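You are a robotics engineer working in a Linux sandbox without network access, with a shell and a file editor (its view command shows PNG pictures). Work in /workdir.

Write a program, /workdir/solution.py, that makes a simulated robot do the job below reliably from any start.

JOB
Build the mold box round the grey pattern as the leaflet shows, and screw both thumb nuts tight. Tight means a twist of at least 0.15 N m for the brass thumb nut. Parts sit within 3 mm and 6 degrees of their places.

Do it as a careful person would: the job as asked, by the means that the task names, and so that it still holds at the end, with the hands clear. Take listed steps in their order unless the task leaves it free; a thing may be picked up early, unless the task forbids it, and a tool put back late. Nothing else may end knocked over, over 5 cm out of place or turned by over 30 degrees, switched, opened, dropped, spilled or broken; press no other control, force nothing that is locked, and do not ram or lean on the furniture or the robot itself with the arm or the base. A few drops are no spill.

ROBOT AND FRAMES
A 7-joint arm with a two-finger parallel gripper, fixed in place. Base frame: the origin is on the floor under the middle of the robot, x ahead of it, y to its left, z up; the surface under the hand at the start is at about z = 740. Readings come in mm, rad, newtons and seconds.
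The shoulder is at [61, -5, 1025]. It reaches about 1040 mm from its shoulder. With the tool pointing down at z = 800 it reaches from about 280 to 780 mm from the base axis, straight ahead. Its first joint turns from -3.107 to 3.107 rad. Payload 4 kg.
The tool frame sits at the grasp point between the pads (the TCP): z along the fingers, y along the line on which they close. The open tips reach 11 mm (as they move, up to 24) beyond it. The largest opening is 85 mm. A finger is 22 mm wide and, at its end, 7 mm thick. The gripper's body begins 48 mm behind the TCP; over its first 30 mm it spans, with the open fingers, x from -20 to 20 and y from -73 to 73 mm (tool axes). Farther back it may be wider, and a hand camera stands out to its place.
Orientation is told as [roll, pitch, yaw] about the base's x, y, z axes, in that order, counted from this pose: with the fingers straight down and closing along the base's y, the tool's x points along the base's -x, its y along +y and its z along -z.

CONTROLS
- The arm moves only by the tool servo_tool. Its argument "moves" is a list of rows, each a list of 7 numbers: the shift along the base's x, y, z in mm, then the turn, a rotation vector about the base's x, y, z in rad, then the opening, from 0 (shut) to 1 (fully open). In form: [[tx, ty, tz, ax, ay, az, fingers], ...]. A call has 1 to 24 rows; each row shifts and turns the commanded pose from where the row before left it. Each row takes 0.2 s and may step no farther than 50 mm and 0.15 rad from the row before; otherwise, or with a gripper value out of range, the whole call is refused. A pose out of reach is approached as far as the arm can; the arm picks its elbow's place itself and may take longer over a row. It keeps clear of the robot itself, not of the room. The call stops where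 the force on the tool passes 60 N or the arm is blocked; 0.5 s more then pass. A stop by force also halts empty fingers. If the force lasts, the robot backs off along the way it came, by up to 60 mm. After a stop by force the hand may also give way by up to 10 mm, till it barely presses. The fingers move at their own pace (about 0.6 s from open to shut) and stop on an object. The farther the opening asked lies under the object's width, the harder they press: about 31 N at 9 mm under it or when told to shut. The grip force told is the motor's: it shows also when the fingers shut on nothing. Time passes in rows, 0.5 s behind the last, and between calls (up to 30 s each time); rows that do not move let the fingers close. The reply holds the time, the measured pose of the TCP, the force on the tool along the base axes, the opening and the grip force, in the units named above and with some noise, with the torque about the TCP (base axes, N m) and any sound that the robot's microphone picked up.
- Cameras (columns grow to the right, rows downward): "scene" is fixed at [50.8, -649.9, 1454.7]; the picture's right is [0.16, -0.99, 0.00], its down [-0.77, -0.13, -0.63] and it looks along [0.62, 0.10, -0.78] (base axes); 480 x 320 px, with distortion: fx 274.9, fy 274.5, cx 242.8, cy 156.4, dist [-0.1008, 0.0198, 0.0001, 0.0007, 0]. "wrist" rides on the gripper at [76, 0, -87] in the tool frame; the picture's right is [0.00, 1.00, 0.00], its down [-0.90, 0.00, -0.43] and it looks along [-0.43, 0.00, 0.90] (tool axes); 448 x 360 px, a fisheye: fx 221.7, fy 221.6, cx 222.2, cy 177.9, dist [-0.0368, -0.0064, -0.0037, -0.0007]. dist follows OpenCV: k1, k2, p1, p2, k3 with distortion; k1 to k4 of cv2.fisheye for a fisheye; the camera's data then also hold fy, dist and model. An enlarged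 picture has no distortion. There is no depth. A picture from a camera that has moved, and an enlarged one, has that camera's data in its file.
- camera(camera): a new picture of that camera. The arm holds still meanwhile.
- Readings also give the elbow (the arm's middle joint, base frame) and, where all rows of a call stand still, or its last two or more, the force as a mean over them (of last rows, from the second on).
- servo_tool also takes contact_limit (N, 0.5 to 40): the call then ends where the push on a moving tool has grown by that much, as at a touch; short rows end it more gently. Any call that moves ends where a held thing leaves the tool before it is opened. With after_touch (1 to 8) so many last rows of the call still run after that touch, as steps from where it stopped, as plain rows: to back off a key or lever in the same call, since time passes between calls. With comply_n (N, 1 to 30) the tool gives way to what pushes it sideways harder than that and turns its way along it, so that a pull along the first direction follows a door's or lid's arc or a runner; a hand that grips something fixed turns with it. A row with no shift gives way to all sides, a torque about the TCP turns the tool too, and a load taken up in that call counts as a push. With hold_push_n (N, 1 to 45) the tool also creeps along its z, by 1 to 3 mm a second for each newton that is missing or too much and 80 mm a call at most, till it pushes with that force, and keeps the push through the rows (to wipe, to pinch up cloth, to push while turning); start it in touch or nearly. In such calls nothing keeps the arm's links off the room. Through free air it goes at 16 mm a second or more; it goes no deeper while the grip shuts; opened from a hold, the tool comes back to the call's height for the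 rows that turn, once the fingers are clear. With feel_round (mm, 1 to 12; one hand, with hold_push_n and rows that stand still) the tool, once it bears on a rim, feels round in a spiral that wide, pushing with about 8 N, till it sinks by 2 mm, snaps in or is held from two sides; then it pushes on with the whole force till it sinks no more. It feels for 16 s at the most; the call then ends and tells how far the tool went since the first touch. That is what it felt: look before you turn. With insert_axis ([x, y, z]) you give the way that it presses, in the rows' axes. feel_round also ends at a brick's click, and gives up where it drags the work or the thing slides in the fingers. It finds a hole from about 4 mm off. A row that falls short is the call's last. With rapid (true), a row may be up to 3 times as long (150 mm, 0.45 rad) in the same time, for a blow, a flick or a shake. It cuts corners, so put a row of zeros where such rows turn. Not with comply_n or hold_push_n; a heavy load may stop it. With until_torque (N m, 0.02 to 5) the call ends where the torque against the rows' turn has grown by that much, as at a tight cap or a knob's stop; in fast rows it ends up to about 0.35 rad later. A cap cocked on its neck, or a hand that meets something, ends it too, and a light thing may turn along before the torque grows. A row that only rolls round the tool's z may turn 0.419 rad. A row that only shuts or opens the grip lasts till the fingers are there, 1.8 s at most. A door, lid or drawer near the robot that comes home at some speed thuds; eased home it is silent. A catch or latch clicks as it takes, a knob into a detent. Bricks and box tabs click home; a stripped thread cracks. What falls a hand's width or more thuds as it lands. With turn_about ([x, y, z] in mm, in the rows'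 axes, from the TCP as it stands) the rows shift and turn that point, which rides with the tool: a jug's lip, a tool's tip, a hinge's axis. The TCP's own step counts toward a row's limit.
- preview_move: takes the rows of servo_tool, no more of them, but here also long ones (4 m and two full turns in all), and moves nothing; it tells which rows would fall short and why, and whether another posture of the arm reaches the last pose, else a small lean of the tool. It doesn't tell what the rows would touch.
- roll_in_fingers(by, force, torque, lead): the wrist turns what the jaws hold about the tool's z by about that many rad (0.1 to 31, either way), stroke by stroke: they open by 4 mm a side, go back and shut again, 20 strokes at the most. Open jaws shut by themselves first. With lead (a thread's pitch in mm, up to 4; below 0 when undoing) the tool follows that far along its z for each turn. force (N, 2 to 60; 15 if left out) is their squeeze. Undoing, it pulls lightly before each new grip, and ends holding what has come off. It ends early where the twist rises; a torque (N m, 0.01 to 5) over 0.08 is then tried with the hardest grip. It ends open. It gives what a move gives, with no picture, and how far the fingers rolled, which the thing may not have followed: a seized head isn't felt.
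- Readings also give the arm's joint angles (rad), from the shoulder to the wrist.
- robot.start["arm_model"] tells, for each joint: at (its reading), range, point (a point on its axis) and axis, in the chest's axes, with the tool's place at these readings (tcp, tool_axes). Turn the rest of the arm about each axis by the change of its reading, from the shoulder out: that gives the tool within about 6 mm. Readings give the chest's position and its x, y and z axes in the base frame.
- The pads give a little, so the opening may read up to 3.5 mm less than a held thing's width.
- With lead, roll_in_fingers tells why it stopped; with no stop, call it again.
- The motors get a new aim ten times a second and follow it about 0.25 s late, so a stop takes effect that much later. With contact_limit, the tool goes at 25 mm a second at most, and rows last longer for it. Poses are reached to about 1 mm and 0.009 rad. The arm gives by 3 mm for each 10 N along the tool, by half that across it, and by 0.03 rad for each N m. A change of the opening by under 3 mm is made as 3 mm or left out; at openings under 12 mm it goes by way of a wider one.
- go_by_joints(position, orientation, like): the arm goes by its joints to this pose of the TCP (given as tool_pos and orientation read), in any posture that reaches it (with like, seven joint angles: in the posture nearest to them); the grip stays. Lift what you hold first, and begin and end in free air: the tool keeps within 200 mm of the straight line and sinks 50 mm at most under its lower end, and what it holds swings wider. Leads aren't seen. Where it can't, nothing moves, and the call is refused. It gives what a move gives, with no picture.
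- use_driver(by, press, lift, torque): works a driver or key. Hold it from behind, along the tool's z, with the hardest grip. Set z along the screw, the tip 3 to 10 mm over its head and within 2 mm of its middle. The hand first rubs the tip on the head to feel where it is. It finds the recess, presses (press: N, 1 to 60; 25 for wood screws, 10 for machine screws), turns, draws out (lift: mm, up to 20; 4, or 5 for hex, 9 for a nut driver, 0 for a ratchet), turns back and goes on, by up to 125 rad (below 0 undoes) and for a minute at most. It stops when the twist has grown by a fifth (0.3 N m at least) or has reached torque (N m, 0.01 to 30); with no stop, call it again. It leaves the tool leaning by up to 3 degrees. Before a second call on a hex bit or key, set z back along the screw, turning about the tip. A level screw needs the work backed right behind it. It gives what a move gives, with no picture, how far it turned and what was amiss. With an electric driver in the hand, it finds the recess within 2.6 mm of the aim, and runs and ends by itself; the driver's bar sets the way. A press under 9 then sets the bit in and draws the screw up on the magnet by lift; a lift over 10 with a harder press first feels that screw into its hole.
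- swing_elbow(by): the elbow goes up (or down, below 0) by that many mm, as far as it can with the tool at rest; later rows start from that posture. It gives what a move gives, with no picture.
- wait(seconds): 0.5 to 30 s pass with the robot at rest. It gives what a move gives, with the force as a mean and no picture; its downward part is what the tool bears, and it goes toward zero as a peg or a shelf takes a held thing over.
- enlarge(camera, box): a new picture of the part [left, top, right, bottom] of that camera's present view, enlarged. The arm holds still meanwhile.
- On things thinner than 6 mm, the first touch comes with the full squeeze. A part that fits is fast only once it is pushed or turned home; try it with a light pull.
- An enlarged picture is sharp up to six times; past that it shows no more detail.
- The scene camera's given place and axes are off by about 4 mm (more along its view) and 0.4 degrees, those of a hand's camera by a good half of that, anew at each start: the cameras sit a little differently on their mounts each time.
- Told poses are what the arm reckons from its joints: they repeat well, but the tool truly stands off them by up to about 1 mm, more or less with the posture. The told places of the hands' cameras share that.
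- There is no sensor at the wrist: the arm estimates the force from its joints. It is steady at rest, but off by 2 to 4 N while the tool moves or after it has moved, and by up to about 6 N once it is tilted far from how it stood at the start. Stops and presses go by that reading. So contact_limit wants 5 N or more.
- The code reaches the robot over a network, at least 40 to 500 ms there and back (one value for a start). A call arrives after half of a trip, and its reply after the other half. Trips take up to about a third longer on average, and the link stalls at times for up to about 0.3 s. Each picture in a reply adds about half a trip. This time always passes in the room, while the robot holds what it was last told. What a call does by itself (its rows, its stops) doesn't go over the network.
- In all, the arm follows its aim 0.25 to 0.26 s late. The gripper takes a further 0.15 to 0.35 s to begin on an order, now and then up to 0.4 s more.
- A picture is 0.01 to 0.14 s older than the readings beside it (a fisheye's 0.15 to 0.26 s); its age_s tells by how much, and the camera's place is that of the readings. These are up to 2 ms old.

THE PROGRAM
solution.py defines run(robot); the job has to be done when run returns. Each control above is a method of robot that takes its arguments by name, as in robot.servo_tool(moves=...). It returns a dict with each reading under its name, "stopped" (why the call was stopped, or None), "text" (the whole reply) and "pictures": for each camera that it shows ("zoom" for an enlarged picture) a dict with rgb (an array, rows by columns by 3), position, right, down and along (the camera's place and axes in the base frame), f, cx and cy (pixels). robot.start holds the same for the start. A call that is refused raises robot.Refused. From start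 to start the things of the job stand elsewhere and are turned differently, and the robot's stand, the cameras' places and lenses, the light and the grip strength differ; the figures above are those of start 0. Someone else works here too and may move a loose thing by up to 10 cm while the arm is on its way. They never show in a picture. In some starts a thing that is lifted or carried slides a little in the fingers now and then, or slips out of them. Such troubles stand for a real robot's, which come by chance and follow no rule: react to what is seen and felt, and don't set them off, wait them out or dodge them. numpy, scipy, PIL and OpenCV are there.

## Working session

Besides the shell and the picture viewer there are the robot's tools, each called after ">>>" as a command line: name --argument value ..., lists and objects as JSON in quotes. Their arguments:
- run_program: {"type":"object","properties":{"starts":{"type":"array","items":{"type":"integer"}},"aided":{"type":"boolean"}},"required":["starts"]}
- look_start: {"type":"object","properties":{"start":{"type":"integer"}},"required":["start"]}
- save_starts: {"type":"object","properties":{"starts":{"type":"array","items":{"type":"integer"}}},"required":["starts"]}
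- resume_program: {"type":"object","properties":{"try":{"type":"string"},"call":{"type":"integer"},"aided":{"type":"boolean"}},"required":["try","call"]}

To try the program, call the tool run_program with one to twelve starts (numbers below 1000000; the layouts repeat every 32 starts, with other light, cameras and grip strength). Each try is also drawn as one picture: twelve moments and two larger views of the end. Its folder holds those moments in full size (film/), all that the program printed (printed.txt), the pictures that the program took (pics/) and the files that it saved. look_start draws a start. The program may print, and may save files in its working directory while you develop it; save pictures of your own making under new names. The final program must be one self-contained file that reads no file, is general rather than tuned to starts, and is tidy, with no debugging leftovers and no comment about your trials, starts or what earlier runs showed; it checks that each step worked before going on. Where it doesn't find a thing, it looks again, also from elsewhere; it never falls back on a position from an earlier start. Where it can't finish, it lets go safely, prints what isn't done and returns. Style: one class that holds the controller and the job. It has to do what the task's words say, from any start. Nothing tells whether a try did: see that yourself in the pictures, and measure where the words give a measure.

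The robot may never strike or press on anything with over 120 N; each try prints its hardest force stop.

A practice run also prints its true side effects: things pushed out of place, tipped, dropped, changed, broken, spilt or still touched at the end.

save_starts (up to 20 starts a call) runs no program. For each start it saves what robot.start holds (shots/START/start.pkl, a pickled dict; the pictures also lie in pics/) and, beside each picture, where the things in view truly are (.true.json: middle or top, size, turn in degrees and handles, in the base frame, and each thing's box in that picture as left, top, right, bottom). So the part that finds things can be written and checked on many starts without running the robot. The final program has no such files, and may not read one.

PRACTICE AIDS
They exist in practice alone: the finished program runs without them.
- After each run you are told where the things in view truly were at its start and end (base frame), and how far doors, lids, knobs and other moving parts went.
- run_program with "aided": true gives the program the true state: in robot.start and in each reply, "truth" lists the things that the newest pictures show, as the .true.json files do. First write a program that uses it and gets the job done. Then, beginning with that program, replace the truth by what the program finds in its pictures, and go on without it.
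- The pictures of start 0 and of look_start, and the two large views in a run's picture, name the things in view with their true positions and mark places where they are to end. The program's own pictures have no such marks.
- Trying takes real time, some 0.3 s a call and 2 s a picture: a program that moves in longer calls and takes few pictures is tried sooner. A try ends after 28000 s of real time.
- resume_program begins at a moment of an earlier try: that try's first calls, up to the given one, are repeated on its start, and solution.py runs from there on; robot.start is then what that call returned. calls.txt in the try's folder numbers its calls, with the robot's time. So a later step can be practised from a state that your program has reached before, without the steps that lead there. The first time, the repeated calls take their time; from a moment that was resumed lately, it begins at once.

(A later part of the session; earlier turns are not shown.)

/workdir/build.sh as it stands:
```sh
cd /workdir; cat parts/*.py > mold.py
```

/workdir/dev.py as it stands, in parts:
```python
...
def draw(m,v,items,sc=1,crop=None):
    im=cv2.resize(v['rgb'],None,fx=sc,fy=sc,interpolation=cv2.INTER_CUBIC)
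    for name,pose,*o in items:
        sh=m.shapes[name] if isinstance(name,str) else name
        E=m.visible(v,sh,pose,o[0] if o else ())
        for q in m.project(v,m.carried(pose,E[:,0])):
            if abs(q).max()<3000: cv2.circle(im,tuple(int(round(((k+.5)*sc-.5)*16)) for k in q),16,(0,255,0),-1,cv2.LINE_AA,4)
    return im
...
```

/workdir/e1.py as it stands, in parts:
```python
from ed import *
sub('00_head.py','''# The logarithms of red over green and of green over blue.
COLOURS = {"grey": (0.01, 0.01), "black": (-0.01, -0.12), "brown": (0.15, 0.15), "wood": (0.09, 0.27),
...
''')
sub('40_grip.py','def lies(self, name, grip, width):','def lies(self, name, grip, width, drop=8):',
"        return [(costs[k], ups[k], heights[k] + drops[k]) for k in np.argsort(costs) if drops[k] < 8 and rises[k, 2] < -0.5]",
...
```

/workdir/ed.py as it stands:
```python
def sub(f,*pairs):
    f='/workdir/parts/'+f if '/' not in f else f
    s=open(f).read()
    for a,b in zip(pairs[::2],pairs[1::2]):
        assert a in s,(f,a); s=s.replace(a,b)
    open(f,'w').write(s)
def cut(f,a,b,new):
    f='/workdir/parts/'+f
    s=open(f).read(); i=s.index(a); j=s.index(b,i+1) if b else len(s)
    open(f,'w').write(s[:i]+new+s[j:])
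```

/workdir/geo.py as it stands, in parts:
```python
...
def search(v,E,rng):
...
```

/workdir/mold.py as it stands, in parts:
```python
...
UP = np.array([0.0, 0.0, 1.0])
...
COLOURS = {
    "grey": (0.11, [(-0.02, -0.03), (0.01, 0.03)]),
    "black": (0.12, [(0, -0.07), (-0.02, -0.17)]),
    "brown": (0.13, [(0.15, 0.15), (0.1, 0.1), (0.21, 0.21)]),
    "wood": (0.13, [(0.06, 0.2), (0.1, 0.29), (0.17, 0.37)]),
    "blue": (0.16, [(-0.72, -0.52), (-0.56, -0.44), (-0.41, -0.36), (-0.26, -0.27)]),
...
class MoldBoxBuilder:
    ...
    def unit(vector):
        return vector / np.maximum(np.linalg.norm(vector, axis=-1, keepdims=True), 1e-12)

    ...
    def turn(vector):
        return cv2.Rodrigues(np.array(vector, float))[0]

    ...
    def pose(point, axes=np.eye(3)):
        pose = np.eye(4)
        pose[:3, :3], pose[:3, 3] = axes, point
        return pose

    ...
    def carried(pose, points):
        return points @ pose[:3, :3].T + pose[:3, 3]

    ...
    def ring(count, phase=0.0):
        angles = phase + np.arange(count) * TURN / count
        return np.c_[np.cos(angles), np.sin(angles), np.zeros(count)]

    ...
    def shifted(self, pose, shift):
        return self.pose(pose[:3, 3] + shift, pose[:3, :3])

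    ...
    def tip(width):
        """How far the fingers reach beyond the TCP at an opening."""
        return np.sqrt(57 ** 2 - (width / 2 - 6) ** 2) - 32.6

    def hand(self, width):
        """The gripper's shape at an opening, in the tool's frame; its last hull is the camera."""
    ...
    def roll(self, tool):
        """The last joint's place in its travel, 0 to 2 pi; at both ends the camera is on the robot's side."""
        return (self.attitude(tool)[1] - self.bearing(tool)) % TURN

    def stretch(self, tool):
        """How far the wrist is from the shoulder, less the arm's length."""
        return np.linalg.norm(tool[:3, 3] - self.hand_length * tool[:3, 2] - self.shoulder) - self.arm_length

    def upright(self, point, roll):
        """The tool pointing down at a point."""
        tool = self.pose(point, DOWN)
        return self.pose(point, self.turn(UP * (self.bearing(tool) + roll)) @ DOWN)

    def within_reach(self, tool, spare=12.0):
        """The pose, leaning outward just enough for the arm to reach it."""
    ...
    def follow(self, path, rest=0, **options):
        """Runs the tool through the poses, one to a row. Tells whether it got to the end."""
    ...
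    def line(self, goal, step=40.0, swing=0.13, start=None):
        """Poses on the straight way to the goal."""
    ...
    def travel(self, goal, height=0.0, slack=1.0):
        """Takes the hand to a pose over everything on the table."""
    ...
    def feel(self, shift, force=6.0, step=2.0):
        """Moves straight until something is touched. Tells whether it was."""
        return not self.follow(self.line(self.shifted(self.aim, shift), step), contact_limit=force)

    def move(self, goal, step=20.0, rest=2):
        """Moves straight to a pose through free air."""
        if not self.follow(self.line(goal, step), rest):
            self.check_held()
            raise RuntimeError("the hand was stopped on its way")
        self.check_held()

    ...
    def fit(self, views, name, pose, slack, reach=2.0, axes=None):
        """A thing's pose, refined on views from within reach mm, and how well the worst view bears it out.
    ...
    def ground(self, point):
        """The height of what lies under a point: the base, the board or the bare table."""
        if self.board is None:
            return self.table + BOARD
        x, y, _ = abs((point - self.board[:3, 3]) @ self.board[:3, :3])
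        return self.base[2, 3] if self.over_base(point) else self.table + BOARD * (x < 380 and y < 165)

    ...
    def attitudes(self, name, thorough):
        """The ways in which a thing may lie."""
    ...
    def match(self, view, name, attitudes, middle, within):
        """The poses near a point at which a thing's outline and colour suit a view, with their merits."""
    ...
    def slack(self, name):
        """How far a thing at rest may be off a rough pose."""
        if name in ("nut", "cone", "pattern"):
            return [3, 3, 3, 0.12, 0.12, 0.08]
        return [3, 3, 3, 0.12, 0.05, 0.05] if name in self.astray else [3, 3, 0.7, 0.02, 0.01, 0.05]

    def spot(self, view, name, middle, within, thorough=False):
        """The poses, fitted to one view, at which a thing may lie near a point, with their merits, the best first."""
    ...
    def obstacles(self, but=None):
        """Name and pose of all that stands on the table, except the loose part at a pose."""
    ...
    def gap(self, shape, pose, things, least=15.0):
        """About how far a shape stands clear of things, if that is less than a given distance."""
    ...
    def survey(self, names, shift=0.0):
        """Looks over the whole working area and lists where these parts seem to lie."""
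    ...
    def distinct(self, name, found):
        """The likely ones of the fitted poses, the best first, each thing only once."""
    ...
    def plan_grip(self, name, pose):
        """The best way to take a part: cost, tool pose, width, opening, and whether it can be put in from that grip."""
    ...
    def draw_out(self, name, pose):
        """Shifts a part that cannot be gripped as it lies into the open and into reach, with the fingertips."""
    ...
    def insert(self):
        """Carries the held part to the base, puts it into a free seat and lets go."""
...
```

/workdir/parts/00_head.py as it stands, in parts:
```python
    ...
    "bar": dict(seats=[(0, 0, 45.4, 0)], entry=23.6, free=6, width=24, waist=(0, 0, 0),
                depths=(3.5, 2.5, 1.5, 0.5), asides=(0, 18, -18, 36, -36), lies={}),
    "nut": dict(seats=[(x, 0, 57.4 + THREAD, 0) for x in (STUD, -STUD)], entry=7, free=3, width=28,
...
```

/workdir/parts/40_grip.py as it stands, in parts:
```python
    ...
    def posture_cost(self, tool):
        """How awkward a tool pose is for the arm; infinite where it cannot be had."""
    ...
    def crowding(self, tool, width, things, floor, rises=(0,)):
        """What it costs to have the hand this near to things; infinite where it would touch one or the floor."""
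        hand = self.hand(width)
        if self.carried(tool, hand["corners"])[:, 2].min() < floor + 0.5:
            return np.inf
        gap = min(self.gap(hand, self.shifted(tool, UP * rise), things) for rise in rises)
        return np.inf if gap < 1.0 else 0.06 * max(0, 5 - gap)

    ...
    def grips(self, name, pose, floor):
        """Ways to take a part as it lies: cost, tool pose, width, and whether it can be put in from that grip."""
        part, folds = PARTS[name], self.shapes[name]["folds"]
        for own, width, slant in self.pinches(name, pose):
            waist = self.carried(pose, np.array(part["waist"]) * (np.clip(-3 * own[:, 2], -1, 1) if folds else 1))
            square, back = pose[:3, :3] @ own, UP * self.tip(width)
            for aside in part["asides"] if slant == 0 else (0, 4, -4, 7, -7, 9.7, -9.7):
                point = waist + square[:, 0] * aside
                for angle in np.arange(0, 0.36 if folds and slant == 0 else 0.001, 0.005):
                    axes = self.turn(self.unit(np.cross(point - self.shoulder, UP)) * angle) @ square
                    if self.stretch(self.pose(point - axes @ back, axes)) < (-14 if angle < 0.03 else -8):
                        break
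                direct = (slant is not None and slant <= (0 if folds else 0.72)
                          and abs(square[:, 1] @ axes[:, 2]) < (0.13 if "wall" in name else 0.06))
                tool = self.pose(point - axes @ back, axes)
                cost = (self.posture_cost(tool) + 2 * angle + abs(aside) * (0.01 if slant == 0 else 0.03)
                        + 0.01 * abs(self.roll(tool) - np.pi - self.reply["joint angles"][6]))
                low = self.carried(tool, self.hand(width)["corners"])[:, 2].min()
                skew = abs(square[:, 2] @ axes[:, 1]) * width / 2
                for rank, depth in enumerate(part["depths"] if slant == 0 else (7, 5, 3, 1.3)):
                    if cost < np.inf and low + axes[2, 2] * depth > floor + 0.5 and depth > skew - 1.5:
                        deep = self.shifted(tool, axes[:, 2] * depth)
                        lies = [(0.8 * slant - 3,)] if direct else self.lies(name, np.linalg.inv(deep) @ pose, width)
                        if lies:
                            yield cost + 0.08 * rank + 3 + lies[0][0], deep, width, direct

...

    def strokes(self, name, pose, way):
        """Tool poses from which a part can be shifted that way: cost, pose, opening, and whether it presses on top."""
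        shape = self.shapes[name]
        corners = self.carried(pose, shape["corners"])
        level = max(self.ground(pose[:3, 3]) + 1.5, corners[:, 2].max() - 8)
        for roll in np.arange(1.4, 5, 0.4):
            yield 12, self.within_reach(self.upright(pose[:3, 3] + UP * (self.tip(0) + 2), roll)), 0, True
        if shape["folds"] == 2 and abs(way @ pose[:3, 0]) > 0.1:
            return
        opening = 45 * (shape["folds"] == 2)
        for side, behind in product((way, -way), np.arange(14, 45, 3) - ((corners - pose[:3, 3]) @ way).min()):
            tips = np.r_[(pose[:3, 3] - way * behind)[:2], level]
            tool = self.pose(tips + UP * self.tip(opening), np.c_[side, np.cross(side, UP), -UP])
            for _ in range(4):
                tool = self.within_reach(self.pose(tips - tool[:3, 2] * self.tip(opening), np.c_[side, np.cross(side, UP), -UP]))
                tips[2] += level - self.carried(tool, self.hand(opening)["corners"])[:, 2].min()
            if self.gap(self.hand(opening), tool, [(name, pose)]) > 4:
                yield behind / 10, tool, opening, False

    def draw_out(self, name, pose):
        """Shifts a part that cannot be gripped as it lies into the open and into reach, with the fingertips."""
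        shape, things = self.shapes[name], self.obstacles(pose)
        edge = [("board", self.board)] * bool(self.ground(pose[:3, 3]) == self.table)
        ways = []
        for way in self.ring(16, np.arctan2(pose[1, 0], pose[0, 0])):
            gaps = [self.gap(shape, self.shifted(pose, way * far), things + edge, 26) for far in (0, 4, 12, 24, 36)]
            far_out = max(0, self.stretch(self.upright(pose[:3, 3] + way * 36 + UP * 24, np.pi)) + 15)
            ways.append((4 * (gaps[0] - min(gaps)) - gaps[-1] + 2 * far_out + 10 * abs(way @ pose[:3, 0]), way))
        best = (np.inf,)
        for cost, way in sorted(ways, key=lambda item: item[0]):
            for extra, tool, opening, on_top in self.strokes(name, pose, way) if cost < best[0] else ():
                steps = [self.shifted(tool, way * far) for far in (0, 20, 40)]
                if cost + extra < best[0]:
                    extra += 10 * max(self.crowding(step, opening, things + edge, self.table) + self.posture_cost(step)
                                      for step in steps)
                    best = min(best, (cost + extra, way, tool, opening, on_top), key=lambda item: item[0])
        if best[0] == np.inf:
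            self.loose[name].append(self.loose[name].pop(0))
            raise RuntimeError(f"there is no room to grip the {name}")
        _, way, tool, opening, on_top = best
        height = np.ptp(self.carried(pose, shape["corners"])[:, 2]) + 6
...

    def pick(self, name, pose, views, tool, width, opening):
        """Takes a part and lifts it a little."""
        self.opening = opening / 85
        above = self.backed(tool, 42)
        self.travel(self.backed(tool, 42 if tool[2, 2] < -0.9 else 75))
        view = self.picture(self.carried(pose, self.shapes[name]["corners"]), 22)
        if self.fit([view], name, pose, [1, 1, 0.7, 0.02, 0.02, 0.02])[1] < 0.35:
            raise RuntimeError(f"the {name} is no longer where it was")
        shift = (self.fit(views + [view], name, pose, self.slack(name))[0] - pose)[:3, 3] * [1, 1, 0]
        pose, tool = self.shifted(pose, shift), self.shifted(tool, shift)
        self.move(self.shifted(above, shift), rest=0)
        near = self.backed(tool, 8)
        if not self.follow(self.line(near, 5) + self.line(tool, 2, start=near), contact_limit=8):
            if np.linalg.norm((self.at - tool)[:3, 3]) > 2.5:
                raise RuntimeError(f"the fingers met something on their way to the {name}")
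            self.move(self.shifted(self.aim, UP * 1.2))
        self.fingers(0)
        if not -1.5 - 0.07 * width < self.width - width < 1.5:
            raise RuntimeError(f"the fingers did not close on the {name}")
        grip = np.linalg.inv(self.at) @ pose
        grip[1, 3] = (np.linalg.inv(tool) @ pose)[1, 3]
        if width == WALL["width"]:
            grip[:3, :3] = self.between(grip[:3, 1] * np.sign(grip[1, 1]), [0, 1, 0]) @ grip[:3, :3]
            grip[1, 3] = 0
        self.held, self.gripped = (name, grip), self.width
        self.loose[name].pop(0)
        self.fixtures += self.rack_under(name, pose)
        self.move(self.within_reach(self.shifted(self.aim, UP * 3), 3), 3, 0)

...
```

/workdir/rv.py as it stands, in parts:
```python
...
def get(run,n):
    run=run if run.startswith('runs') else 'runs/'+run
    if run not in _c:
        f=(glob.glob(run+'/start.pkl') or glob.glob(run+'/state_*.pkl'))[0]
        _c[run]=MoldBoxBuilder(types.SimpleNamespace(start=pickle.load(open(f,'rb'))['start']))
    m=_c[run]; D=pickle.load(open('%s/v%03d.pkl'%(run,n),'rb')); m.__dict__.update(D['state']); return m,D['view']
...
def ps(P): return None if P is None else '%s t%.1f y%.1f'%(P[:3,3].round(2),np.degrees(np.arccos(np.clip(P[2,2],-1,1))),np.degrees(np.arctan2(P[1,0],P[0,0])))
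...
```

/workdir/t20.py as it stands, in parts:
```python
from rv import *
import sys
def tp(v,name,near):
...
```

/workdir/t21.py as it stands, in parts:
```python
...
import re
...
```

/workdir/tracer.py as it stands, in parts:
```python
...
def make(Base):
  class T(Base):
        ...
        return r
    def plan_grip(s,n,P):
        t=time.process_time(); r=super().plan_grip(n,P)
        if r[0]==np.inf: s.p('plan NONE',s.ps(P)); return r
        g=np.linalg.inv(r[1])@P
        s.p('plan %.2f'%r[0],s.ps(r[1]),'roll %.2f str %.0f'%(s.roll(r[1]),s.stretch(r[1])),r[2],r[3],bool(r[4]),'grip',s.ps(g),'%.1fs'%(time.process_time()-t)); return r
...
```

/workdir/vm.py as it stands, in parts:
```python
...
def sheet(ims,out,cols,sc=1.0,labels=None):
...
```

```bash
cd /workdir; cat > t24.py <<'E'
from rv import *
import re
ims=[];L=[]
for run,n in (('017_start3','orange wall'),('014_start1','blue wall'),('014_start8','nut')):
    run='runs/'+run
    l=[l for l in open(run+'/log.txt') if ' examine ' in l][0]; k=int(re.search(r'(\d+)(, \d+\]| \[)',l[10:])[1])
    V=[]
    for i in range(k-1,k-7,-1):
        m,v=get(run,i); V.insert(0,{a:v[a] for a in v if a not in COLOURS})
    it=iter(V); pts=[]; m.look_at=lambda p,*a:(pts.append(p),next(it))[1]; m.survey([])
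    T=list({tuple(t['centre']):t for v in V for t in v['truth'] if all(w in t['name'] for w in n.split())}.values())
    print(run,[ps(p) for p in m.distinct(n,[i for v,p in zip(V,pts) for i in m.spot(v,n,p,200)])[:3]])
    for t in T:
        P=m.pose(t['centre'],m.turn(UP*np.radians(t['yaw']))); o=[]
        for j,(v,p) in enumerate(zip(V,pts)):
            if abs((P[:3,3]-p)[:2]).max()<215:
                M=m.match(v,n,m.attitudes(n,False),p,200); r=[i for i,(q,Q) in enumerate(M) if np.linalg.norm((Q-P)[:2,3])<8]
                f=m.fit([v],n,P,m.slack(n))[1]
                o.append('v%d off%s fit %.2f rank %s %.2f top %.2f'%(j,(P[:3,3]-p)[:2].round(),f,r[:1],M[r[0]][0] if r else 0,M[0][0] if M else 0))
                if len(ims)<12: ims.append(draw(m,v,[(n,P)])); L.append('%s v%d'%(run[9:],j))
        print(' ',t['centre'],t['tilt'],*o,sep='\n      ')
sheet(ims,'/tmp/a.png',4,0.9,L)
E
OMP_NUM_THREADS=1 python t24.py
```

```text
runs/017_start3 ['[-134.63 -663.11  771.04] t0.0 y89.9', '[-197.37 -644.17  771.14] t0.1 y90.2']
 
      [-135.0, -663.0, 771.0]
      0
      v0 off[  73. -209.] fit 0.66 rank [] 0.00 top 0.34
      v1 off[-166. -194.] fit 0.55 rank [] 0.00 top 0.25
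      v4 off[-151.   45.] fit 0.75 rank [0] 0.53 top 0.53
      v5 off[88. 31.] fit 0.71 rank [0] 0.57 top 0.57
 
      [-197.0, -663.0, 771.0]
      0
      v0 off[  11. -209.] fit 0.77 rank [] 0.00 top 0.34
      v4 off[-213.   45.] fit 0.15 rank [] 0.00 top 0.53
      v5 off[26. 31.] fit 0.70 rank [4] 0.48 top 0.57
runs/014_start1 ['[ 599.58 -303.64  771.03] t0.3 y45.0', '[ 642.52 -352.28  770.94] t0.2 y45.3']
 
      [600.0, -303.0, 771.0]
      0
      v2 off[  87. -135.] fit 0.74 rank [0] 0.56 top 0.56
      v3 off[-67.  49.] fit 0.66 rank [0] 0.65 top 0.65
      v4 off[117. 203.] fit 0.30 rank [] 0.00 top 0.00
 
      [646.0, -349.0, 771.0]
      0
      v2 off[ 133. -181.] fit 0.42 rank [18] 0.21 top 0.56
      v3 off[-21.   3.] fit 0.52 rank [2] 0.48 top 0.65
      v4 off[163. 157.] fit 0.18 rank [] 0.00 top 0.00
runs/014_start8 ['[ 298.68 -427.46  755.39] t4.8 y0.1', '[ 173.8  -517.72  754.25] t90.1 y42.4', '[ 477.9  -720.52  759.81] t54.2 y13.1']
 
      [299.0, -426.0, 756.0]
      0
      v0 off[163.  60.] fit 0.75 rank [0] 0.71 top 0.71
      v1 off[-26. -88.] fit 0.95 rank [0] 0.74 top 0.74
      v4 off[-174.  101.] fit 0.80 rank [0] 0.70 top 0.70
 
      [175.0, -518.0, 754.0]
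      90
      v0 off[ 39. -32.] fit 0.12 rank [5] 0.41 top 0.71
      v1 off[-150. -180.] fit 0.05 rank [] 0.00 top 0.74
      v5 off[-109.  157.] fit 0.19 rank [1] 0.45 top 0.47
```

View /tmp/a.png

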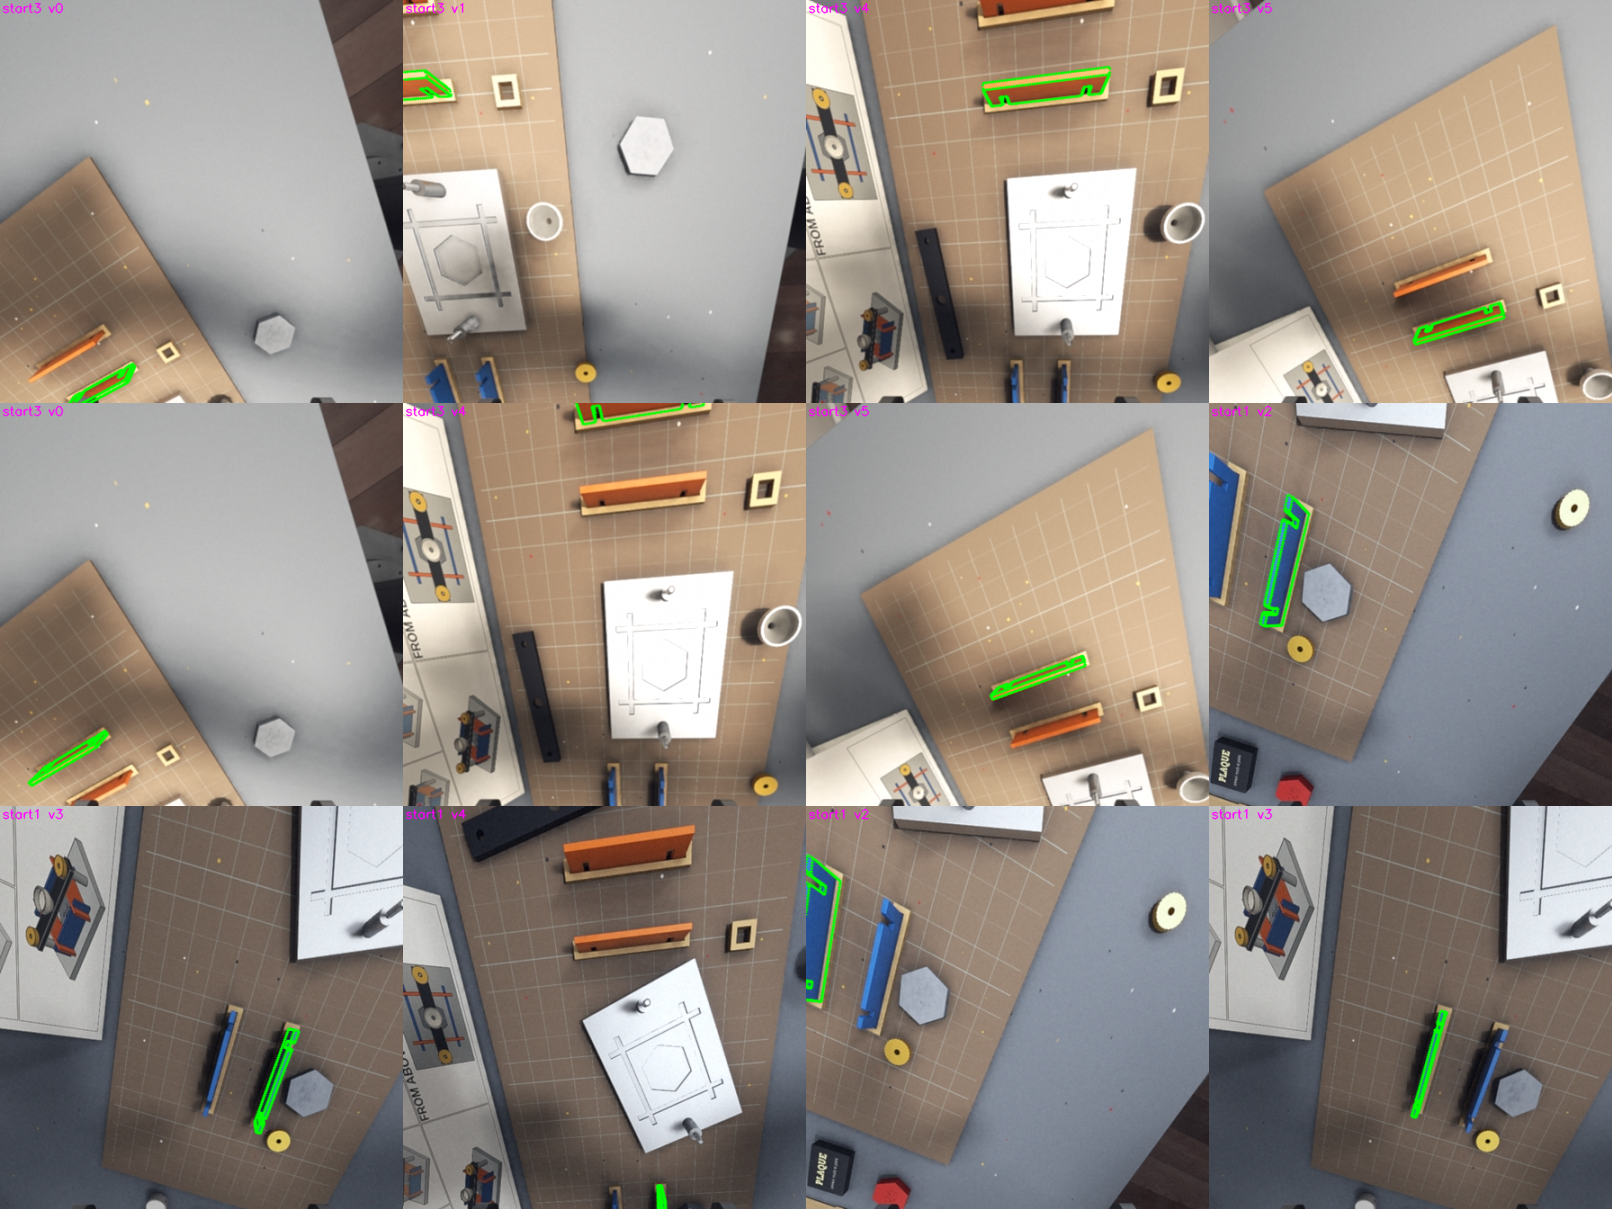

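```bash
cd /workdir; OMP_NUM_THREADS=1 python t20.py | cut -c1-45 | tr '\n' ';'; echo; OMP_NUM_THREADS=1 python t21.py | sed 's/\[[^]]*\]//g'; cat > t25.py <<'E'
# draw_out planning offline
from rv import *
import time,re
class Stop(Exception): pass
for run in ('017_start3','017_start6','017_start14','014_start4','017_start12'):
    l=[l for l in open('runs/'+run+'/log.txt') if 'examine bar [' in l][0]; g=re.search(r'(\d+)\] \[([^\]]*)\] t\S+ y(\S+)',l)
    m,v=get(run,int(g[1])); P0=m.pose(np.array(g[2].split(),float),m.turn(UP*np.radians(float(g[3])))); m.within_the_arms_means=lambda t:True
    for out in (0,25):
        P=m.shifted(P0,m.unit((P0[:3,3]-m.shoulder)*[1,1,0])*out); m.loose['bar']=[P]
        for it in range(4):
            r=m.plan_grip('bar',P)
            if r[0]<np.inf: print(run,out,'grip %.2f'%r[0],ps(r[1]),r[3],r[4]); break
            log=[]; t=time.time()
            m.travel=lambda g:log.append(ps(g)+' roll %.2f str %.0f gap %.0f'%(m.roll(g),m.stretch(g),m.gap(m.hand(m.opening*85),g,m.obstacles(P),60)))
            m.feel=lambda s,*a,**k:(log.append(s.round(1)),abs(s[2])>20)[1]; m.follow=lambda *a,**k:log.append('top'); m.move=lambda *a:None
            m.draw_out('bar',P); print(run,out,'draw',ps(P),m.opening*85,*log,'%.1fs'%(time.time()-t)); P=m.loose['bar'][0]
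E
OMP_NUM_THREADS=1 python t25.py
```

```text
89 0 [0.43 0.37 0.27] 0.81 col 0.66 [189. 189;90 0 [0.5  0.35 0.26] 0.74 col 0.58 [215.  21;94 0 [-0.53  0.76  0.36] 0.87 col 0.70 [191. ;95 0 [-0.27  1.14  0.33] 0.84 col 0.64 [212. ;126 0 [-0.15  0.03  0.22] 0.86 col 0.66 [205.;127 0 [0.06 0.04 0.21] 0.88 col 0.73 [114.5  ;130 0 [-0.05  0.62  0.51] 0.89 col 0.77 [133.;141 0 [-0.06  0.61  0.4 ] 0.83 col 0.63 [188.;186 0 [-0.36  0.72  0.53] 0.84 col 0.65 [193.;284 0 [-0.45 -0.14  0.37] 0.86 col 0.69 [204.;285 0 [-0.29 -0.12  0.22] 0.87 col 0.71 [204.;
014_start2 orange wall  v41 0.76 col 0.85  v42 0.77 col 0.80 
017_start10 orange wall  v44 0.72 col 0.81  v45 0.77 col 0.87 
017_start10 orange wall onbase  v51 0.83 col 0.80  v53 0.81 col 0.68 
017_start11 orange wall  v44 0.75 col 0.79  v45 0.72 col 0.75 
017_start11 bar onbase  v123 0.61 col 0.64  v125 0.49 col 0.44 
017_start12 orange wall onbase  v51 0.85 col 0.69  v53 0.86 col 0.77 
017_start12 orange wall  v54 0.76 col 0.83  v55 0.69 col 0.82 
017_start13 orange wall  v44 0.80 col 0.79  v45 0.78 col 0.83 
017_start14 orange wall  v54 0.80 col 0.81  v55 0.82 col 0.84 
017_start14 orange wall onbase  v61 0.94 col 0.78  v63 0.91 col 0.75 
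017_start3 pattern  v11 0.60 col 0.86  v12 0.75 col 0.89 
017_start5 orange wall  v57 0.80 col 0.84  v58 0.85 col 0.83 
017_start5 orange wall onbase  v64 0.93 col 0.82  v66 0.86 col 0.70 
017_start6 orange wall  v44 0.78 col 0.75  v45 0.83 col 0.85 
017_start6 orange wall onbase  v51 0.89 col 0.83  v53 0.79 col 0.60 
017_start9 orange wall  v54 0.78 col 0.79  v55 0.80 col 0.82 
017_start3 0 draw [  61.8 -796.3  754.3] t0.0 y4.4 45.0 [  64.21 -820.98  792.31] t161.2 y-85.4 roll 3.21 str -11 gap 17 [ -0.  -0. -16.] [-3.1 40.9  0. ] 0.4s
017_start3 0 grip 3.72 [  59.04 -757.93  776.75] t173.7 y-175.6 37 False
017_start3 25 draw [  61.86 -821.3   754.3 ] t0.0 y4.4 0.0 [  61.86 -821.3   796.38] t161.0 y-98.4 roll 3.00 str -12 gap 18 [ -0.  -0. -22.] top 0.4s
017_start3 25 draw [  59.1  -785.41  754.3 ] t0.0 y4.4 0.0 [  59.1  -785.41  796.38] t167.9 y-98.3 roll 3.00 str -11 gap 42 [ -0.  -0. -22.] top 0.1s
017_start3 25 grip 3.69 [  42.86 -751.27  776.79] t174.8 y-175.6 37 False
017_start6 0 draw [  24.9 -790.2  753.8] t0.0 y1.1 0.0 [  24.9  -790.2   795.88] t166.9 y-100.9 roll 3.00 str -11 gap 40 [ -0.  -0. -22.] top 0.2s
017_start6 0 grip 3.68 [  38.1  -754.43  776.27] t174.3 y-178.9 37 False
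017_start6 25 draw [  23.79 -815.18  753.8 ] t0.0 y1.1 0.0 [  23.79 -815.18  795.88] t162.1 y-101.1 roll 3.00 str -11 gap 22 [ -0.  -0. -22.] top 0.4s
017_start6 25 grip 4.25 [  41.19 -774.96  777.06] t170.5 y-178.9 37 False
017_start14 0 draw [ 491.7 -669.3  754. ] t0.0 y30.6 0.0 [ 491.7  -669.3   796.08] t165.8 y-65.5 roll 3.00 str -11 gap 30 [ -0.  -0. -22.] top 0.2s
017_start14 0 draw [ 513.32 -640.51  754.  ] t0.0 y30.6 45.0 [ 525.89 -662.75  791.87] t163.3 y-59.6 roll 3.06 str -11 gap 35 [ -0.  -0. -16.] [-20.9  35.3   0. ] 0.3s
017_start14 0 grip 3.61 [ 494.05 -608.21  775.52] t175.7 y-149.4 31 False
017_start14 25 draw [ 505.25 -690.31  754.  ] t0.0 y30.6 0.0 [ 505.25 -690.31  796.08] t161.0 y-65.8 roll 3.00 str -12 gap 35 [ -0.  -0. -22.] top 0.1s
017_start14 25 draw [ 514.2  -655.44  754.  ] t0.0 y30.6 0.0 [ 514.2  -655.44  796.08] t165.6 y-63.7 roll 3.00 str -11 gap 40 [ -0.  -0. -22.] top 0.1s
017_start14 25 draw [ 535.82 -626.65  754.  ] t0.0 y30.6 0.0 [ 535.82 -626.65  796.08] t167.6 y-61.1 roll 3.00 str -11 gap 45 [ -0.  -0. -22.] top 0.1s
017_start14 25 grip 4.05 [ 555.03 -594.97  777.28] t170.8 y-149.3 37 False
014_start4 0 grip 4.12 [  98.41 -771.95  777.58] t170.8 y-160.4 37 False
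014_start4 25 draw [  99.84 -800.67  754.3 ] t0.0 y19.8 45.0 [ 110.19 -823.33  794.33] t160.5 y-69.3 roll 3.43 str -11 gap 11 [ -0.  -0. -16.] [-13.9  38.6   0. ] 0.4s
014_start4 25 grip 3.88 [  87.54 -763.74  777.68] t172.6 y-160.3 37 False
017_start12 0 grip 0.77 [794.56 112.39 775.44] t176.6 y95.8 37 True
017_start12 25 grip 3.98 [813.36 152.69 777.24] t171.7 y95.9 37 False
```

```bash
cd /workdir; cat > e2.py <<'E'
from ed import *
cut('40_grip.py','    def strokes(','    def pick(','''    def strokes(self, name, pose, way):
        """Tool poses from which a part can be shifted that way: cost, pose, opening, and whether it presses on top."""
        shape = self.shapes[name]
        for roll in np.arange(1.4, 5, 0.4):
            yield 3, self.within_reach(self.upright(pose[:3, 3] + UP * (self.tip(0) + 2), roll)), 0, True
        if shape["folds"] == 2 and abs(way @ pose[:3, 0]) > 0.1:
            return
        corners = self.carried(pose, shape["corners"])
        level = max(self.ground(pose[:3, 3]) + 1.5, corners[:, 2].max() - 8)
        opening = 45 * (shape["folds"] == 2)
        for side in (way, -way):
            axes = np.c_[side, np.cross(side, UP), -UP]
            for behind in np.arange(14, 45, 2) - ((corners - pose[:3, 3]) @ way).min():
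                tips = np.r_[(pose[:3, 3] - way * behind)[:2], level]
                tool = self.pose(tips, axes)
                for _ in range(4):
                    tool = self.within_reach(self.pose(tips - tool[:3, 2] * self.tip(opening), axes))
                    tips[2] += level - self.carried(tool, self.hand(opening)["corners"])[:, 2].min()
                if self.gap(self.hand(opening), tool, [(name, pose)]) > 3.5:
                    yield 0, tool, opening, False
                    break

    def plan_stroke(self, name, pose):
        """The best way to shift a part to where it can be gripped: cost, shift, tool pose, opening, and if on top."""
        shape, things = self.shapes[name], self.obstacles(pose)
        things += [("board", self.board)] * bool(self.ground(pose[:3, 3]) == self.table)
        ways = []
        for way, far in product(self.ring(16, np.arctan2(pose[1, 0], pose[0, 0])), (22, 40)):
            gaps = [self.gap(shape, self.shifted(pose, way * far * share), things, 40) for share in (0, 0.1, 0.3, 0.6, 1)]
            if min(gaps) > min(gaps[0] - 0.5, 8):
                goal = self.loose[name][0] = self.shifted(pose, way * far)
                far_out = max(0, self.stretch(self.upright(goal[:3, 3] + UP * 24, np.pi)) + 15)
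                ways.append((min(self.plan_grip(name, goal)[0], 20 + far_out / 5 - gaps[-1] / 10), way, far))
        self.loose[name][0], best = pose, (np.inf,)
        for cost, way, far in sorted(ways, key=lambda item: item[0]):
            for extra, tool, opening, on_top in self.strokes(name, pose, way) if cost < best[0] else ():
                extra += max(self.crowding(step, opening, things, self.table) + self.posture_cost(step)
                             for step in (self.shifted(tool, way * (far + 4) * share) for share in (0, 0.5, 1)))
                best = min(best, (cost + extra, way * far, tool, opening, on_top), key=lambda item: item[0])
        return best

    def draw_out(self, name, pose):
        """Shifts a part that cannot be gripped as it lies into the open and into reach, with the fingertips."""
        cost, *stroke = self.plan_stroke(name, pose)
        if cost == np.inf:
            self.loose[name].append(self.loose[name].pop(0))
            raise RuntimeError(f"there is no room to grip the {name}")
        shift, tool, opening, on_top = stroke
        height = np.ptp(self.carried(pose, self.shapes[name]["corners"])[:, 2]) + 6
        self.opening = opening / 85
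        self.astray.add(name)
        self.travel(self.shifted(tool, UP * height))
        if self.feel(-UP * (height + 6 * on_top), step=1.5) != on_top:
            raise RuntimeError(f"the fingers did not get hold of the {name}")
        if on_top:
            self.follow(self.line(self.shifted(self.aim, shift), 3), hold_push_n=6)
        else:
            self.feel(shift + 4 * self.unit(shift), 12, 4)
        self.loose[name][0] = self.shifted(pose, shift)
        self.aim = self.at
        self.move(self.shifted(self.aim, UP * 2 - 3 * self.unit(shift)), 4, 0)
        self.move(self.shifted(self.aim, UP * 25), 8, 0)

''')
sub('/workdir/tracer.py',"    def plan_grip(s,n,P):\n        t=time.process_time(); r=super().plan_grip(n,P)\n","    def plan_stroke(s,n,P):\n        s.quiet=True; r=super().plan_stroke(n,P); s.quiet=False; s.p('stroke',r[0],*([r[1],s.ps(r[2]),r[3:]] if len(r)>1 else [])); return r\n    def plan_grip(s,n,P):\n        t=time.process_time(); r=super().plan_grip(n,P)\n        if getattr(s,'quiet',0): return r\n")
E
PYTHONPATH=. python e2.py && sh build.sh && OMP_NUM_THREADS=1 python t25.py
```

```text
017_start3 0 draw [  61.8 -796.3  754.3] t0.0 y4.4 45.0 [  64.05 -819.07  792.27] t161.4 y-85.4 roll 3.21 str -12 gap 19 [ -0.  -0. -16.] [-3.4 43.9  0. ] 1.0s
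017_start3 0 grip 3.68 [  58.73 -754.16  776.77] t174.3 y-175.6 37 False
017_start3 25 draw [  61.86 -821.3   754.3 ] t0.0 y4.4 0.0 [  61.86 -821.3   796.38] t161.0 y-98.4 roll 3.00 str -12 gap 18 [ -0.  -0. -22.] top 0.6s
017_start3 25 grip 4.43 [  94.51 -774.79  777.56] t170.5 y-175.6 37 False
017_start6 0 draw [  24.9 -790.2  753.8] t0.0 y1.1 45.0 [  25.75 -813.48  791.59] t162.6 y-88.7 roll 3.20 str -11 gap 20 [ -0.  -0. -16.] [-0.8 44.   0. ] 1.1s
017_start6 0 grip 3.61 [  24.21 -748.48  775.31] t175.4 y-178.9 37 False
017_start6 25 draw [  23.79 -815.18  753.8 ] t0.0 y1.1 0.0 [  23.79 -815.18  795.88] t162.1 y-101.1 roll 3.00 str -11 gap 22 [ -0.  -0. -22.] top 0.8s
017_start6 25 grip 4.02 [  23.2  -771.55  777.1 ] t171.1 y-178.9 37 False
017_start14 0 draw [ 491.7 -669.3  754. ] t0.0 y30.6 0.0 [ 491.7  -669.3   796.08] t165.8 y-65.5 roll 3.00 str -11 gap 30 [ -0.  -0. -22.] top 0.9s
017_start14 0 draw [ 515.72 -637.31  754.  ] t0.0 y30.6 0.0 [ 515.72 -637.31  796.08] t168.3 y-62.7 roll 3.00 str -11 gap 36 [ -0.  -0. -22.] top 1.0s
017_start14 0 draw [ 534.65 -626.11  754.  ] t0.0 y30.6 0.0 [ 534.65 -626.11  796.08] t167.9 y-61.1 roll 3.00 str -11 gap 45 [ -0.  -0. -22.] top 0.7s
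017_start14 0 grip 4.03 [ 556.33 -591.34  777.3 ] t171.1 y-149.3 37 False
017_start14 25 draw [ 505.25 -690.31  754.  ] t0.0 y30.6 45.0 [ 516.75 -710.39  791.93] t156.6 y-59.6 roll 3.10 str -12 gap 15 [ -0.  -0. -16.] [-13.2  22.4   0. ] 0.8s
017_start14 25 draw [ 494.05 -671.37  754.  ] t0.0 y30.6 0.0 [ 494.05 -671.37  796.08] t165.3 y-65.5 roll 3.00 str -11 gap 33 [ -0.  -0. -22.] top 0.9s
017_start14 25 draw [ 518.07 -639.39  754.  ] t0.0 y30.6 0.0 [ 518.07 -639.39  796.08] t167.6 y-62.7 roll 3.00 str -11 gap 37 [ -0.  -0. -22.] top 0.5s
017_start14 25 grip 4.25 [ 513.52 -627.81  777.26] t170.5 y-149.3 37 False
014_start4 0 grip 4.12 [  98.41 -771.95  777.58] t170.8 y-160.4 37 False
014_start4 25 draw [  99.84 -800.67  754.3 ] t0.0 y19.8 45.0 [ 109.52 -821.53  794.27] t160.7 y-69.3 roll 3.43 str -12 gap 13 [ -0.  -0. -16.] [-14.9  41.4   0. ] 0.7s
014_start4 25 grip 3.80 [  86.2  -760.33  776.72] t173.1 y-160.3 37 False
017_start12 0 grip 0.77 [794.56 112.39 775.44] t176.6 y95.8 37 True
017_start12 25 grip 3.98 [813.36 152.69 777.24] t171.7 y95.9 37 False
```

```bash
cd /workdir; grep -n -A4 -B1 "draw_out" runs/017_start6/log.txt | grep -v "===" | cut -c1-150 | head -40; grep -A3 "draw_out" runs/017_start14/log.txt | grep stop
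```

```text
96- 229  379 plan NONE [  25.5 -822.3  753.8] t0.0 y-2.2
97: 229  379 draw_out bar
98- 232  385   stop touch [25.2, -821.9, 781.0] [2.0, -1.4, -0.3]
99- 234  392 drawn to [  25.5 -782.3  753.8] t0.0 y-2.2
101- 238  398 examine bar [78, 79] [  27.2 -787.   753.8] t0.0 y175.3 0.78 ERR [-0.77  1.04 -0.23] y0.3 tilt 0 3s
--
117- 273  467 plan NONE [  25.3 -821.2  753.8] t0.0 y177.0
118: 273  467 draw_out bar
119- 276  473   stop touch [25.7, -822.5, 782.9] [0.7, -1.1, -0.7]
120- 277  476   stop in row 10: the force on the tool passed its limit at [25.7, -805.0, 780.9] [1.5, 1.2, 0.0]
121- 278  480 drawn to [  25.3 -781.2  753.8] t0.0 y177.0
--
134- 305  526 plan NONE [  23.7 -827.2  753.8] t0.0 y176.2
135: 305  526 draw_out bar
136- 308  534   stop touch [24.0, -827.2, 782.9] [2.5, -0.3, 0.7]
137- 310  542 drawn to [  23.7 -787.2  753.8] t0.0 y176.2
139- 314  549 examine bar [97, 98] [  24.6 -812.2  760.6] t90.0 y176.5 0.70 ERR [-0.39  0.77 -0.38] y0.5 tilt 90 3s
140- 314  549 plan NONE [  24.6 -812.2  760.6] t90.0 y176.5
141: 314  549 draw_out bar
142- 316  554   stop touch [24.1, -811.9, 798.7] [1.3, 0.2, 1.8]
143- 318  561 drawn to [  52.9 -783.9  760.6] t90.0 y176.5
145- 322  567 examine bar [99, 100] [  25.6 -813.1  760.6] t90.0 y176.4 0.75 ERR [-0.42  0.86 -0.38] y0.4 tilt 90 3s
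146- 322  567 plan NONE [  25.6 -813.1  760.6] t90.0 y176.4
147: 322  567 draw_out bar
148- 324  574   stop touch [24.1, -813.5, 798.8] [2.1, -1.9, 2.3]
149- 326  582 drawn to [  53.9 -784.9  760.6] t90.0 y176.4
151- 330  588 examine bar [101, 102] [  25.3 -813.4  760.6] t90.0 y176.4 0.77 ERR [-0.68  0.58 -0.38] y0.4 tilt 90 3s
152- 330  588 plan NONE [  25.3 -813.4  760.6] t90.0 y176.4
153: 330  588 draw_out bar
154- 332  595   stop touch [24.8, -813.0, 799.1] [2.1, -1.3, 1.6]
155- 334  603 drawn to [  53.6 -785.1  760.6] t90.0 y176.4
157- 338  609 examine bar [103, 104] [  25.5 -813.6  760.6] t90.0 y176.4 0.74 ERR [-0.51  0.43 -0.38] y0.4 tilt 90 3s
158- 338  609 plan NONE [  25.5 -813.6  760.6] t90.0 y176.4
159: 338  609 draw_out bar
160- 340  616   stop touch [25.3, -813.5, 798.8] [2.7, -0.1, 0.0]
161- 342  622 drawn to [  53.8 -785.3  760.6] t90.0 y176.4
163- 346  629 examine bar [105, 106] [  26.  -814.   760.6] t90.0 y176.4 0.76 ERR [ 0.    1.02 -0.38] y0.4 tilt 90 3s
164- 346  629 plan NONE [  26.  -814.   760.6] t90.0 y176.4
165: 346  629 draw_out bar
166- 348  635   stop touch [25.6, -814.4, 798.9] [3.9, -0.4, 1.9]
 249  420   stop touch [508.3, -698.9, 782.1] [-2.2, -0.2, 3.2]
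 270  459   stop touch [533.9, -674.8, 782.1] [-2.5, -0.5, 2.2]
 315  543   stop touch [553.6, -662.3, 782.0] [-3.1, 1.3, 3.5]
 360  628   stop touch [572.9, -648.0, 782.1] [-2.7, 0.8, 3.0]
 405  712   stop touch [589.7, -633.4, 782.2] [-1.9, -0.1, 1.1]
```

```bash
cd /workdir; cat > /tmp/t.py <<'E'
from rv import *
import re
run='017_start14'
l=[l for l in open('runs/'+run+'/log.txt') if 'examine bar [' in l][0]; g=re.search(r'(\d+)\] \[([^\]]*)\] t\S+ y(\S+)',l)
m,v=get(run,int(g[1])); P0=m.pose(np.array(g[2].split(),float),m.turn(UP*np.radians(float(g[3])))); m.within_the_arms_means=lambda t:True
for d in (15,22,26,30,35,40):
    P=m.shifted(P0,P0[:3,1]*d); m.loose['bar']=[P]; r=m.plan_grip('bar',P)
    print(d,r[0],r[0]<99 and ps(r[1]),[(n,round(m.gap(m.shapes['bar'],P,[(n,p)],40),1)) for n,p in m.obstacles(P) if m.gap(m.shapes['bar'],P,[(n,p)],40)<40])
E
PYTHONPATH=. python /tmp/t.py
```

```text
Traceback (most recent call last):
  File "/tmp/t.py", line 1, in <module>
    from rv import *
  File "/workdir/rv.py", line 3, in <module>
    from mold import *
  File "/workdir/mold.py", line 10, in <module>
    import cv2
ModuleNotFoundError: No module named 'cv2'
```

```bash
cd /workdir; cp /tmp/t.py tt.py; python tt.py
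```

```text
15 inf False [('rack', np.float64(0.8)), ('rack', np.float64(13.4))]
22 4.10635178027651 [ 478.59 -647.4   777.32] t171.4 y-149.4 [('base', np.float64(39.6)), ('rack', np.float64(-3.9)), ('rack', np.float64(7.6))]
26 4.079000095545103 [ 476.68 -644.16  777.35] t172.0 y-149.4 [('base', np.float64(35.7)), ('rack', np.float64(-3.9)), ('rack', np.float64(3.7))]
30 4.006809717569729 [ 474.77 -640.91  777.38] t172.6 y-149.4 [('base', np.float64(32.8)), ('rack', np.float64(-4.1)), ('rack', np.float64(0.5))]
35 3.7895934597252277 [ 472.48 -637.    776.43] t173.4 y-149.4 [('base', np.float64(28.5)), ('rack', np.float64(-3.9)), ('rack', np.float64(-4.3))]
40 3.6861186594493316 [ 470.11 -632.98  776.47] t174.3 y-149.4 [('base', np.float64(24.2)), ('rack', np.float64(-3.7)), ('rack', np.float64(-4.3))]
```

```bash
cd /workdir; cat > e3.py <<'E'
from ed import *
cut('40_grip.py','    def strokes(','    def draw_out(','''    def shifts(self, name, pose):
        """How a part may be shifted: the point that is pushed, the direction, how far, and its poses on the way."""
        middle, shares = pose[:3, 3], (0, 0.1, 0.3, 0.6, 1)
        arm = 0.7 * self.shapes[name]["corners"][:, 0].max() * pose[:3, 0]
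        for way, far in product(self.ring(16, np.arctan2(pose[1, 0], pose[0, 0])), (22, 40)):
            yield middle, way, far, [self.shifted(pose, way * far * share) for share in shares]
            for end in (arm, -arm) if self.shapes[name]["folds"] == 2 and abs(way @ pose[:3, 0]) < 0.1 else ():
                pivot, angle = middle - 0.7 * end, np.cross(end, way)[2] * far / (1.7 * end @ end)
                yield middle + end, way, far, [self.pose(pivot, self.turn(UP * angle * share)) @ self.shifted(pose, -pivot)
                                               for share in shares]

    def strokes(self, name, pose, point, way):
        """Tool poses from which a part can be pushed like that: cost, pose, opening, and whether it presses on top."""
        long, central = self.shapes[name]["folds"] == 2, np.allclose(point, pose[:3, 3])
        for roll in np.arange(1.4, 5, 0.4) if central else ():
            yield 3, self.within_reach(self.upright(point + UP * (self.tip(0) + 2), roll)), 0, True
        corners = self.carried(pose, self.shapes[name]["corners"])
        level = max(self.ground(point) + 1.5, corners[:, 2].max() - 8)
        opening = 45 * (long and central)
        for side in () if long and abs(way @ pose[:3, 0]) > 0.1 else (way, -way):
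            axes = np.c_[side, np.cross(side, UP), -UP]
            for behind in np.arange(14, 45, 2) - ((corners - point) @ way).min():
                tips = np.r_[(point - way * behind)[:2], level]
                tool = self.pose(tips, axes)
                for _ in range(4):
                    tool = self.within_reach(self.pose(tips - tool[:3, 2] * self.tip(opening), axes))
                    tips[2] += level - self.carried(tool, self.hand(opening)["corners"])[:, 2].min()
                if self.gap(self.hand(opening), tool, [(name, pose)]) > 3.5:
                    yield 0, tool, opening, False
                    break

    def plan_stroke(self, name, pose):
        """The best way to shift a part to where it can be gripped: cost, its goal, the shift, and the stroke."""
        things = self.obstacles(pose) + [("board", self.board)] * bool(self.ground(pose[:3, 3]) == self.table)
        ways = []
        for point, way, far, steps in self.shifts(name, pose):
            gaps = [self.gap(self.shapes[name], step, things, 40) for step in steps]
            if min(gaps) > min(gaps[0] - 0.5, 4):
                goal = self.loose[name][0] = steps[-1]
                far_out = max(0, self.stretch(self.upright(goal[:3, 3] + UP * 24, np.pi)) + 15)
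                cost = min(self.plan_grip(name, goal)[0], 20 + far_out / 5 - gaps[-1] / 10)
                ways.append((cost, goal, point, way, far))
        self.loose[name][0], best = pose, (np.inf,)
        for cost, goal, point, way, far in sorted(ways, key=lambda item: item[0]):
            for extra, tool, opening, on_top in self.strokes(name, pose, point, way) if cost < best[0] else ():
                extra += max(self.crowding(step, opening, things, self.table) + self.posture_cost(step)
                             for step in (self.shifted(tool, way * (far + 4) * share) for share in (0, 0.5, 1)))
                best = min(best, (cost + extra, goal, way * far, tool, opening, on_top), key=lambda item: item[0])
        return best

''')
sub('40_grip.py',"        shift, tool, opening, on_top = stroke","        goal, shift, tool, opening, on_top = stroke",
"        self.loose[name][0] = self.shifted(pose, shift)\n","        self.loose[name][0] = goal\n",
"                direct = (slant is not None and slant <= (0 if folds else 0.72)\n","                direct = (slant is not None and slant <= (0 if folds else 0.72) and abs(aside) < 40\n")
sub('00_head.py',"asides=(0, 18, -18, 36, -36), lies={}","asides=(0, 18, -18, 36, -36, 54, -54), lies={}")
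sub('/workdir/tracer.py',"[r[1],s.ps(r[2]),r[3:]]","[s.ps(r[1]),r[2],s.ps(r[3]),r[4:]]")
E
PYTHONPATH=. python e3.py && sh build.sh && OMP_NUM_THREADS=1 python t25.py
```

```text
017_start3 0 draw [  61.8 -796.3  754.3] t0.0 y4.4 45.0 [  64.05 -819.07  792.27] t161.4 y-85.4 roll 3.21 str -12 gap 19 [ -0.  -0. -16.] [-3.4 43.9  0. ] 1.5s
017_start3 0 grip 3.68 [  58.73 -754.16  776.77] t174.3 y-175.6 37 False
017_start3 25 draw [  61.86 -821.3   754.3 ] t0.0 y4.4 0.0 [  61.86 -821.3   796.38] t161.0 y-98.4 roll 3.00 str -12 gap 18 [ -0.  -0. -22.] top 0.9s
017_start3 25 grip 4.43 [  94.51 -774.79  777.56] t170.5 y-175.6 37 False
017_start6 0 draw [  24.9 -790.2  753.8] t0.0 y1.1 45.0 [  25.75 -813.48  791.59] t162.6 y-88.7 roll 3.20 str -11 gap 20 [ -0.  -0. -16.] [-0.8 44.   0. ] 1.7s
017_start6 0 grip 3.61 [  24.21 -748.48  775.31] t175.4 y-178.9 37 False
017_start6 25 draw [  23.79 -815.18  753.8 ] t0.0 y1.1 0.0 [  23.79 -815.18  795.88] t162.1 y-101.1 roll 3.00 str -11 gap 22 [ -0.  -0. -22.] top 1.3s
017_start6 25 grip 4.02 [  23.2  -771.55  777.1 ] t171.1 y-178.9 37 False
017_start14 0 draw [ 491.7 -669.3  754. ] t0.0 y30.6 0.0 [ 553.35 -658.35  793.58] t160.7 y-59.8 roll 3.03 str -12 gap 24 [ -0.  -0. -16.] [-22.4  37.9   0. ] 1.2s
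017_start14 0 grip 4.16 [ 489.57 -639.78  777.32] t171.4 y-126.9 37 False
017_start14 25 draw [ 505.25 -690.31  754.  ] t0.0 y30.6 45.0 [ 516.75 -710.39  791.93] t156.6 y-59.6 roll 3.10 str -12 gap 15 [ -0.  -0. -16.] [-13.2  22.4   0. ] 1.4s
017_start14 25 draw [ 494.05 -671.37  754.  ] t0.0 y30.6 0.0 [ 555.59 -660.28  793.6 ] t160.3 y-59.8 roll 3.03 str -12 gap 24 [ -0.  -0. -16.] [-22.4  37.9   0. ] 1.1s
017_start14 25 grip 4.31 [ 502.69 -627.57  777.34] t171.7 y-126.9 37 False
014_start4 0 grip 4.12 [  98.41 -771.95  777.58] t170.8 y-160.4 37 False
014_start4 25 draw [  99.84 -800.67  754.3 ] t0.0 y19.8 45.0 [ 109.52 -821.53  794.27] t160.7 y-69.3 roll 3.43 str -12 gap 13 [ -0.  -0. -16.] [-14.9  41.4   0. ] 1.1s
014_start4 25 grip 3.80 [  86.2  -760.33  776.72] t173.1 y-160.3 37 False
017_start12 0 grip 0.77 [794.56 112.39 775.44] t176.6 y95.8 37 True
017_start12 25 grip 3.98 [813.36 152.69 777.24] t171.7 y95.9 37 False
```

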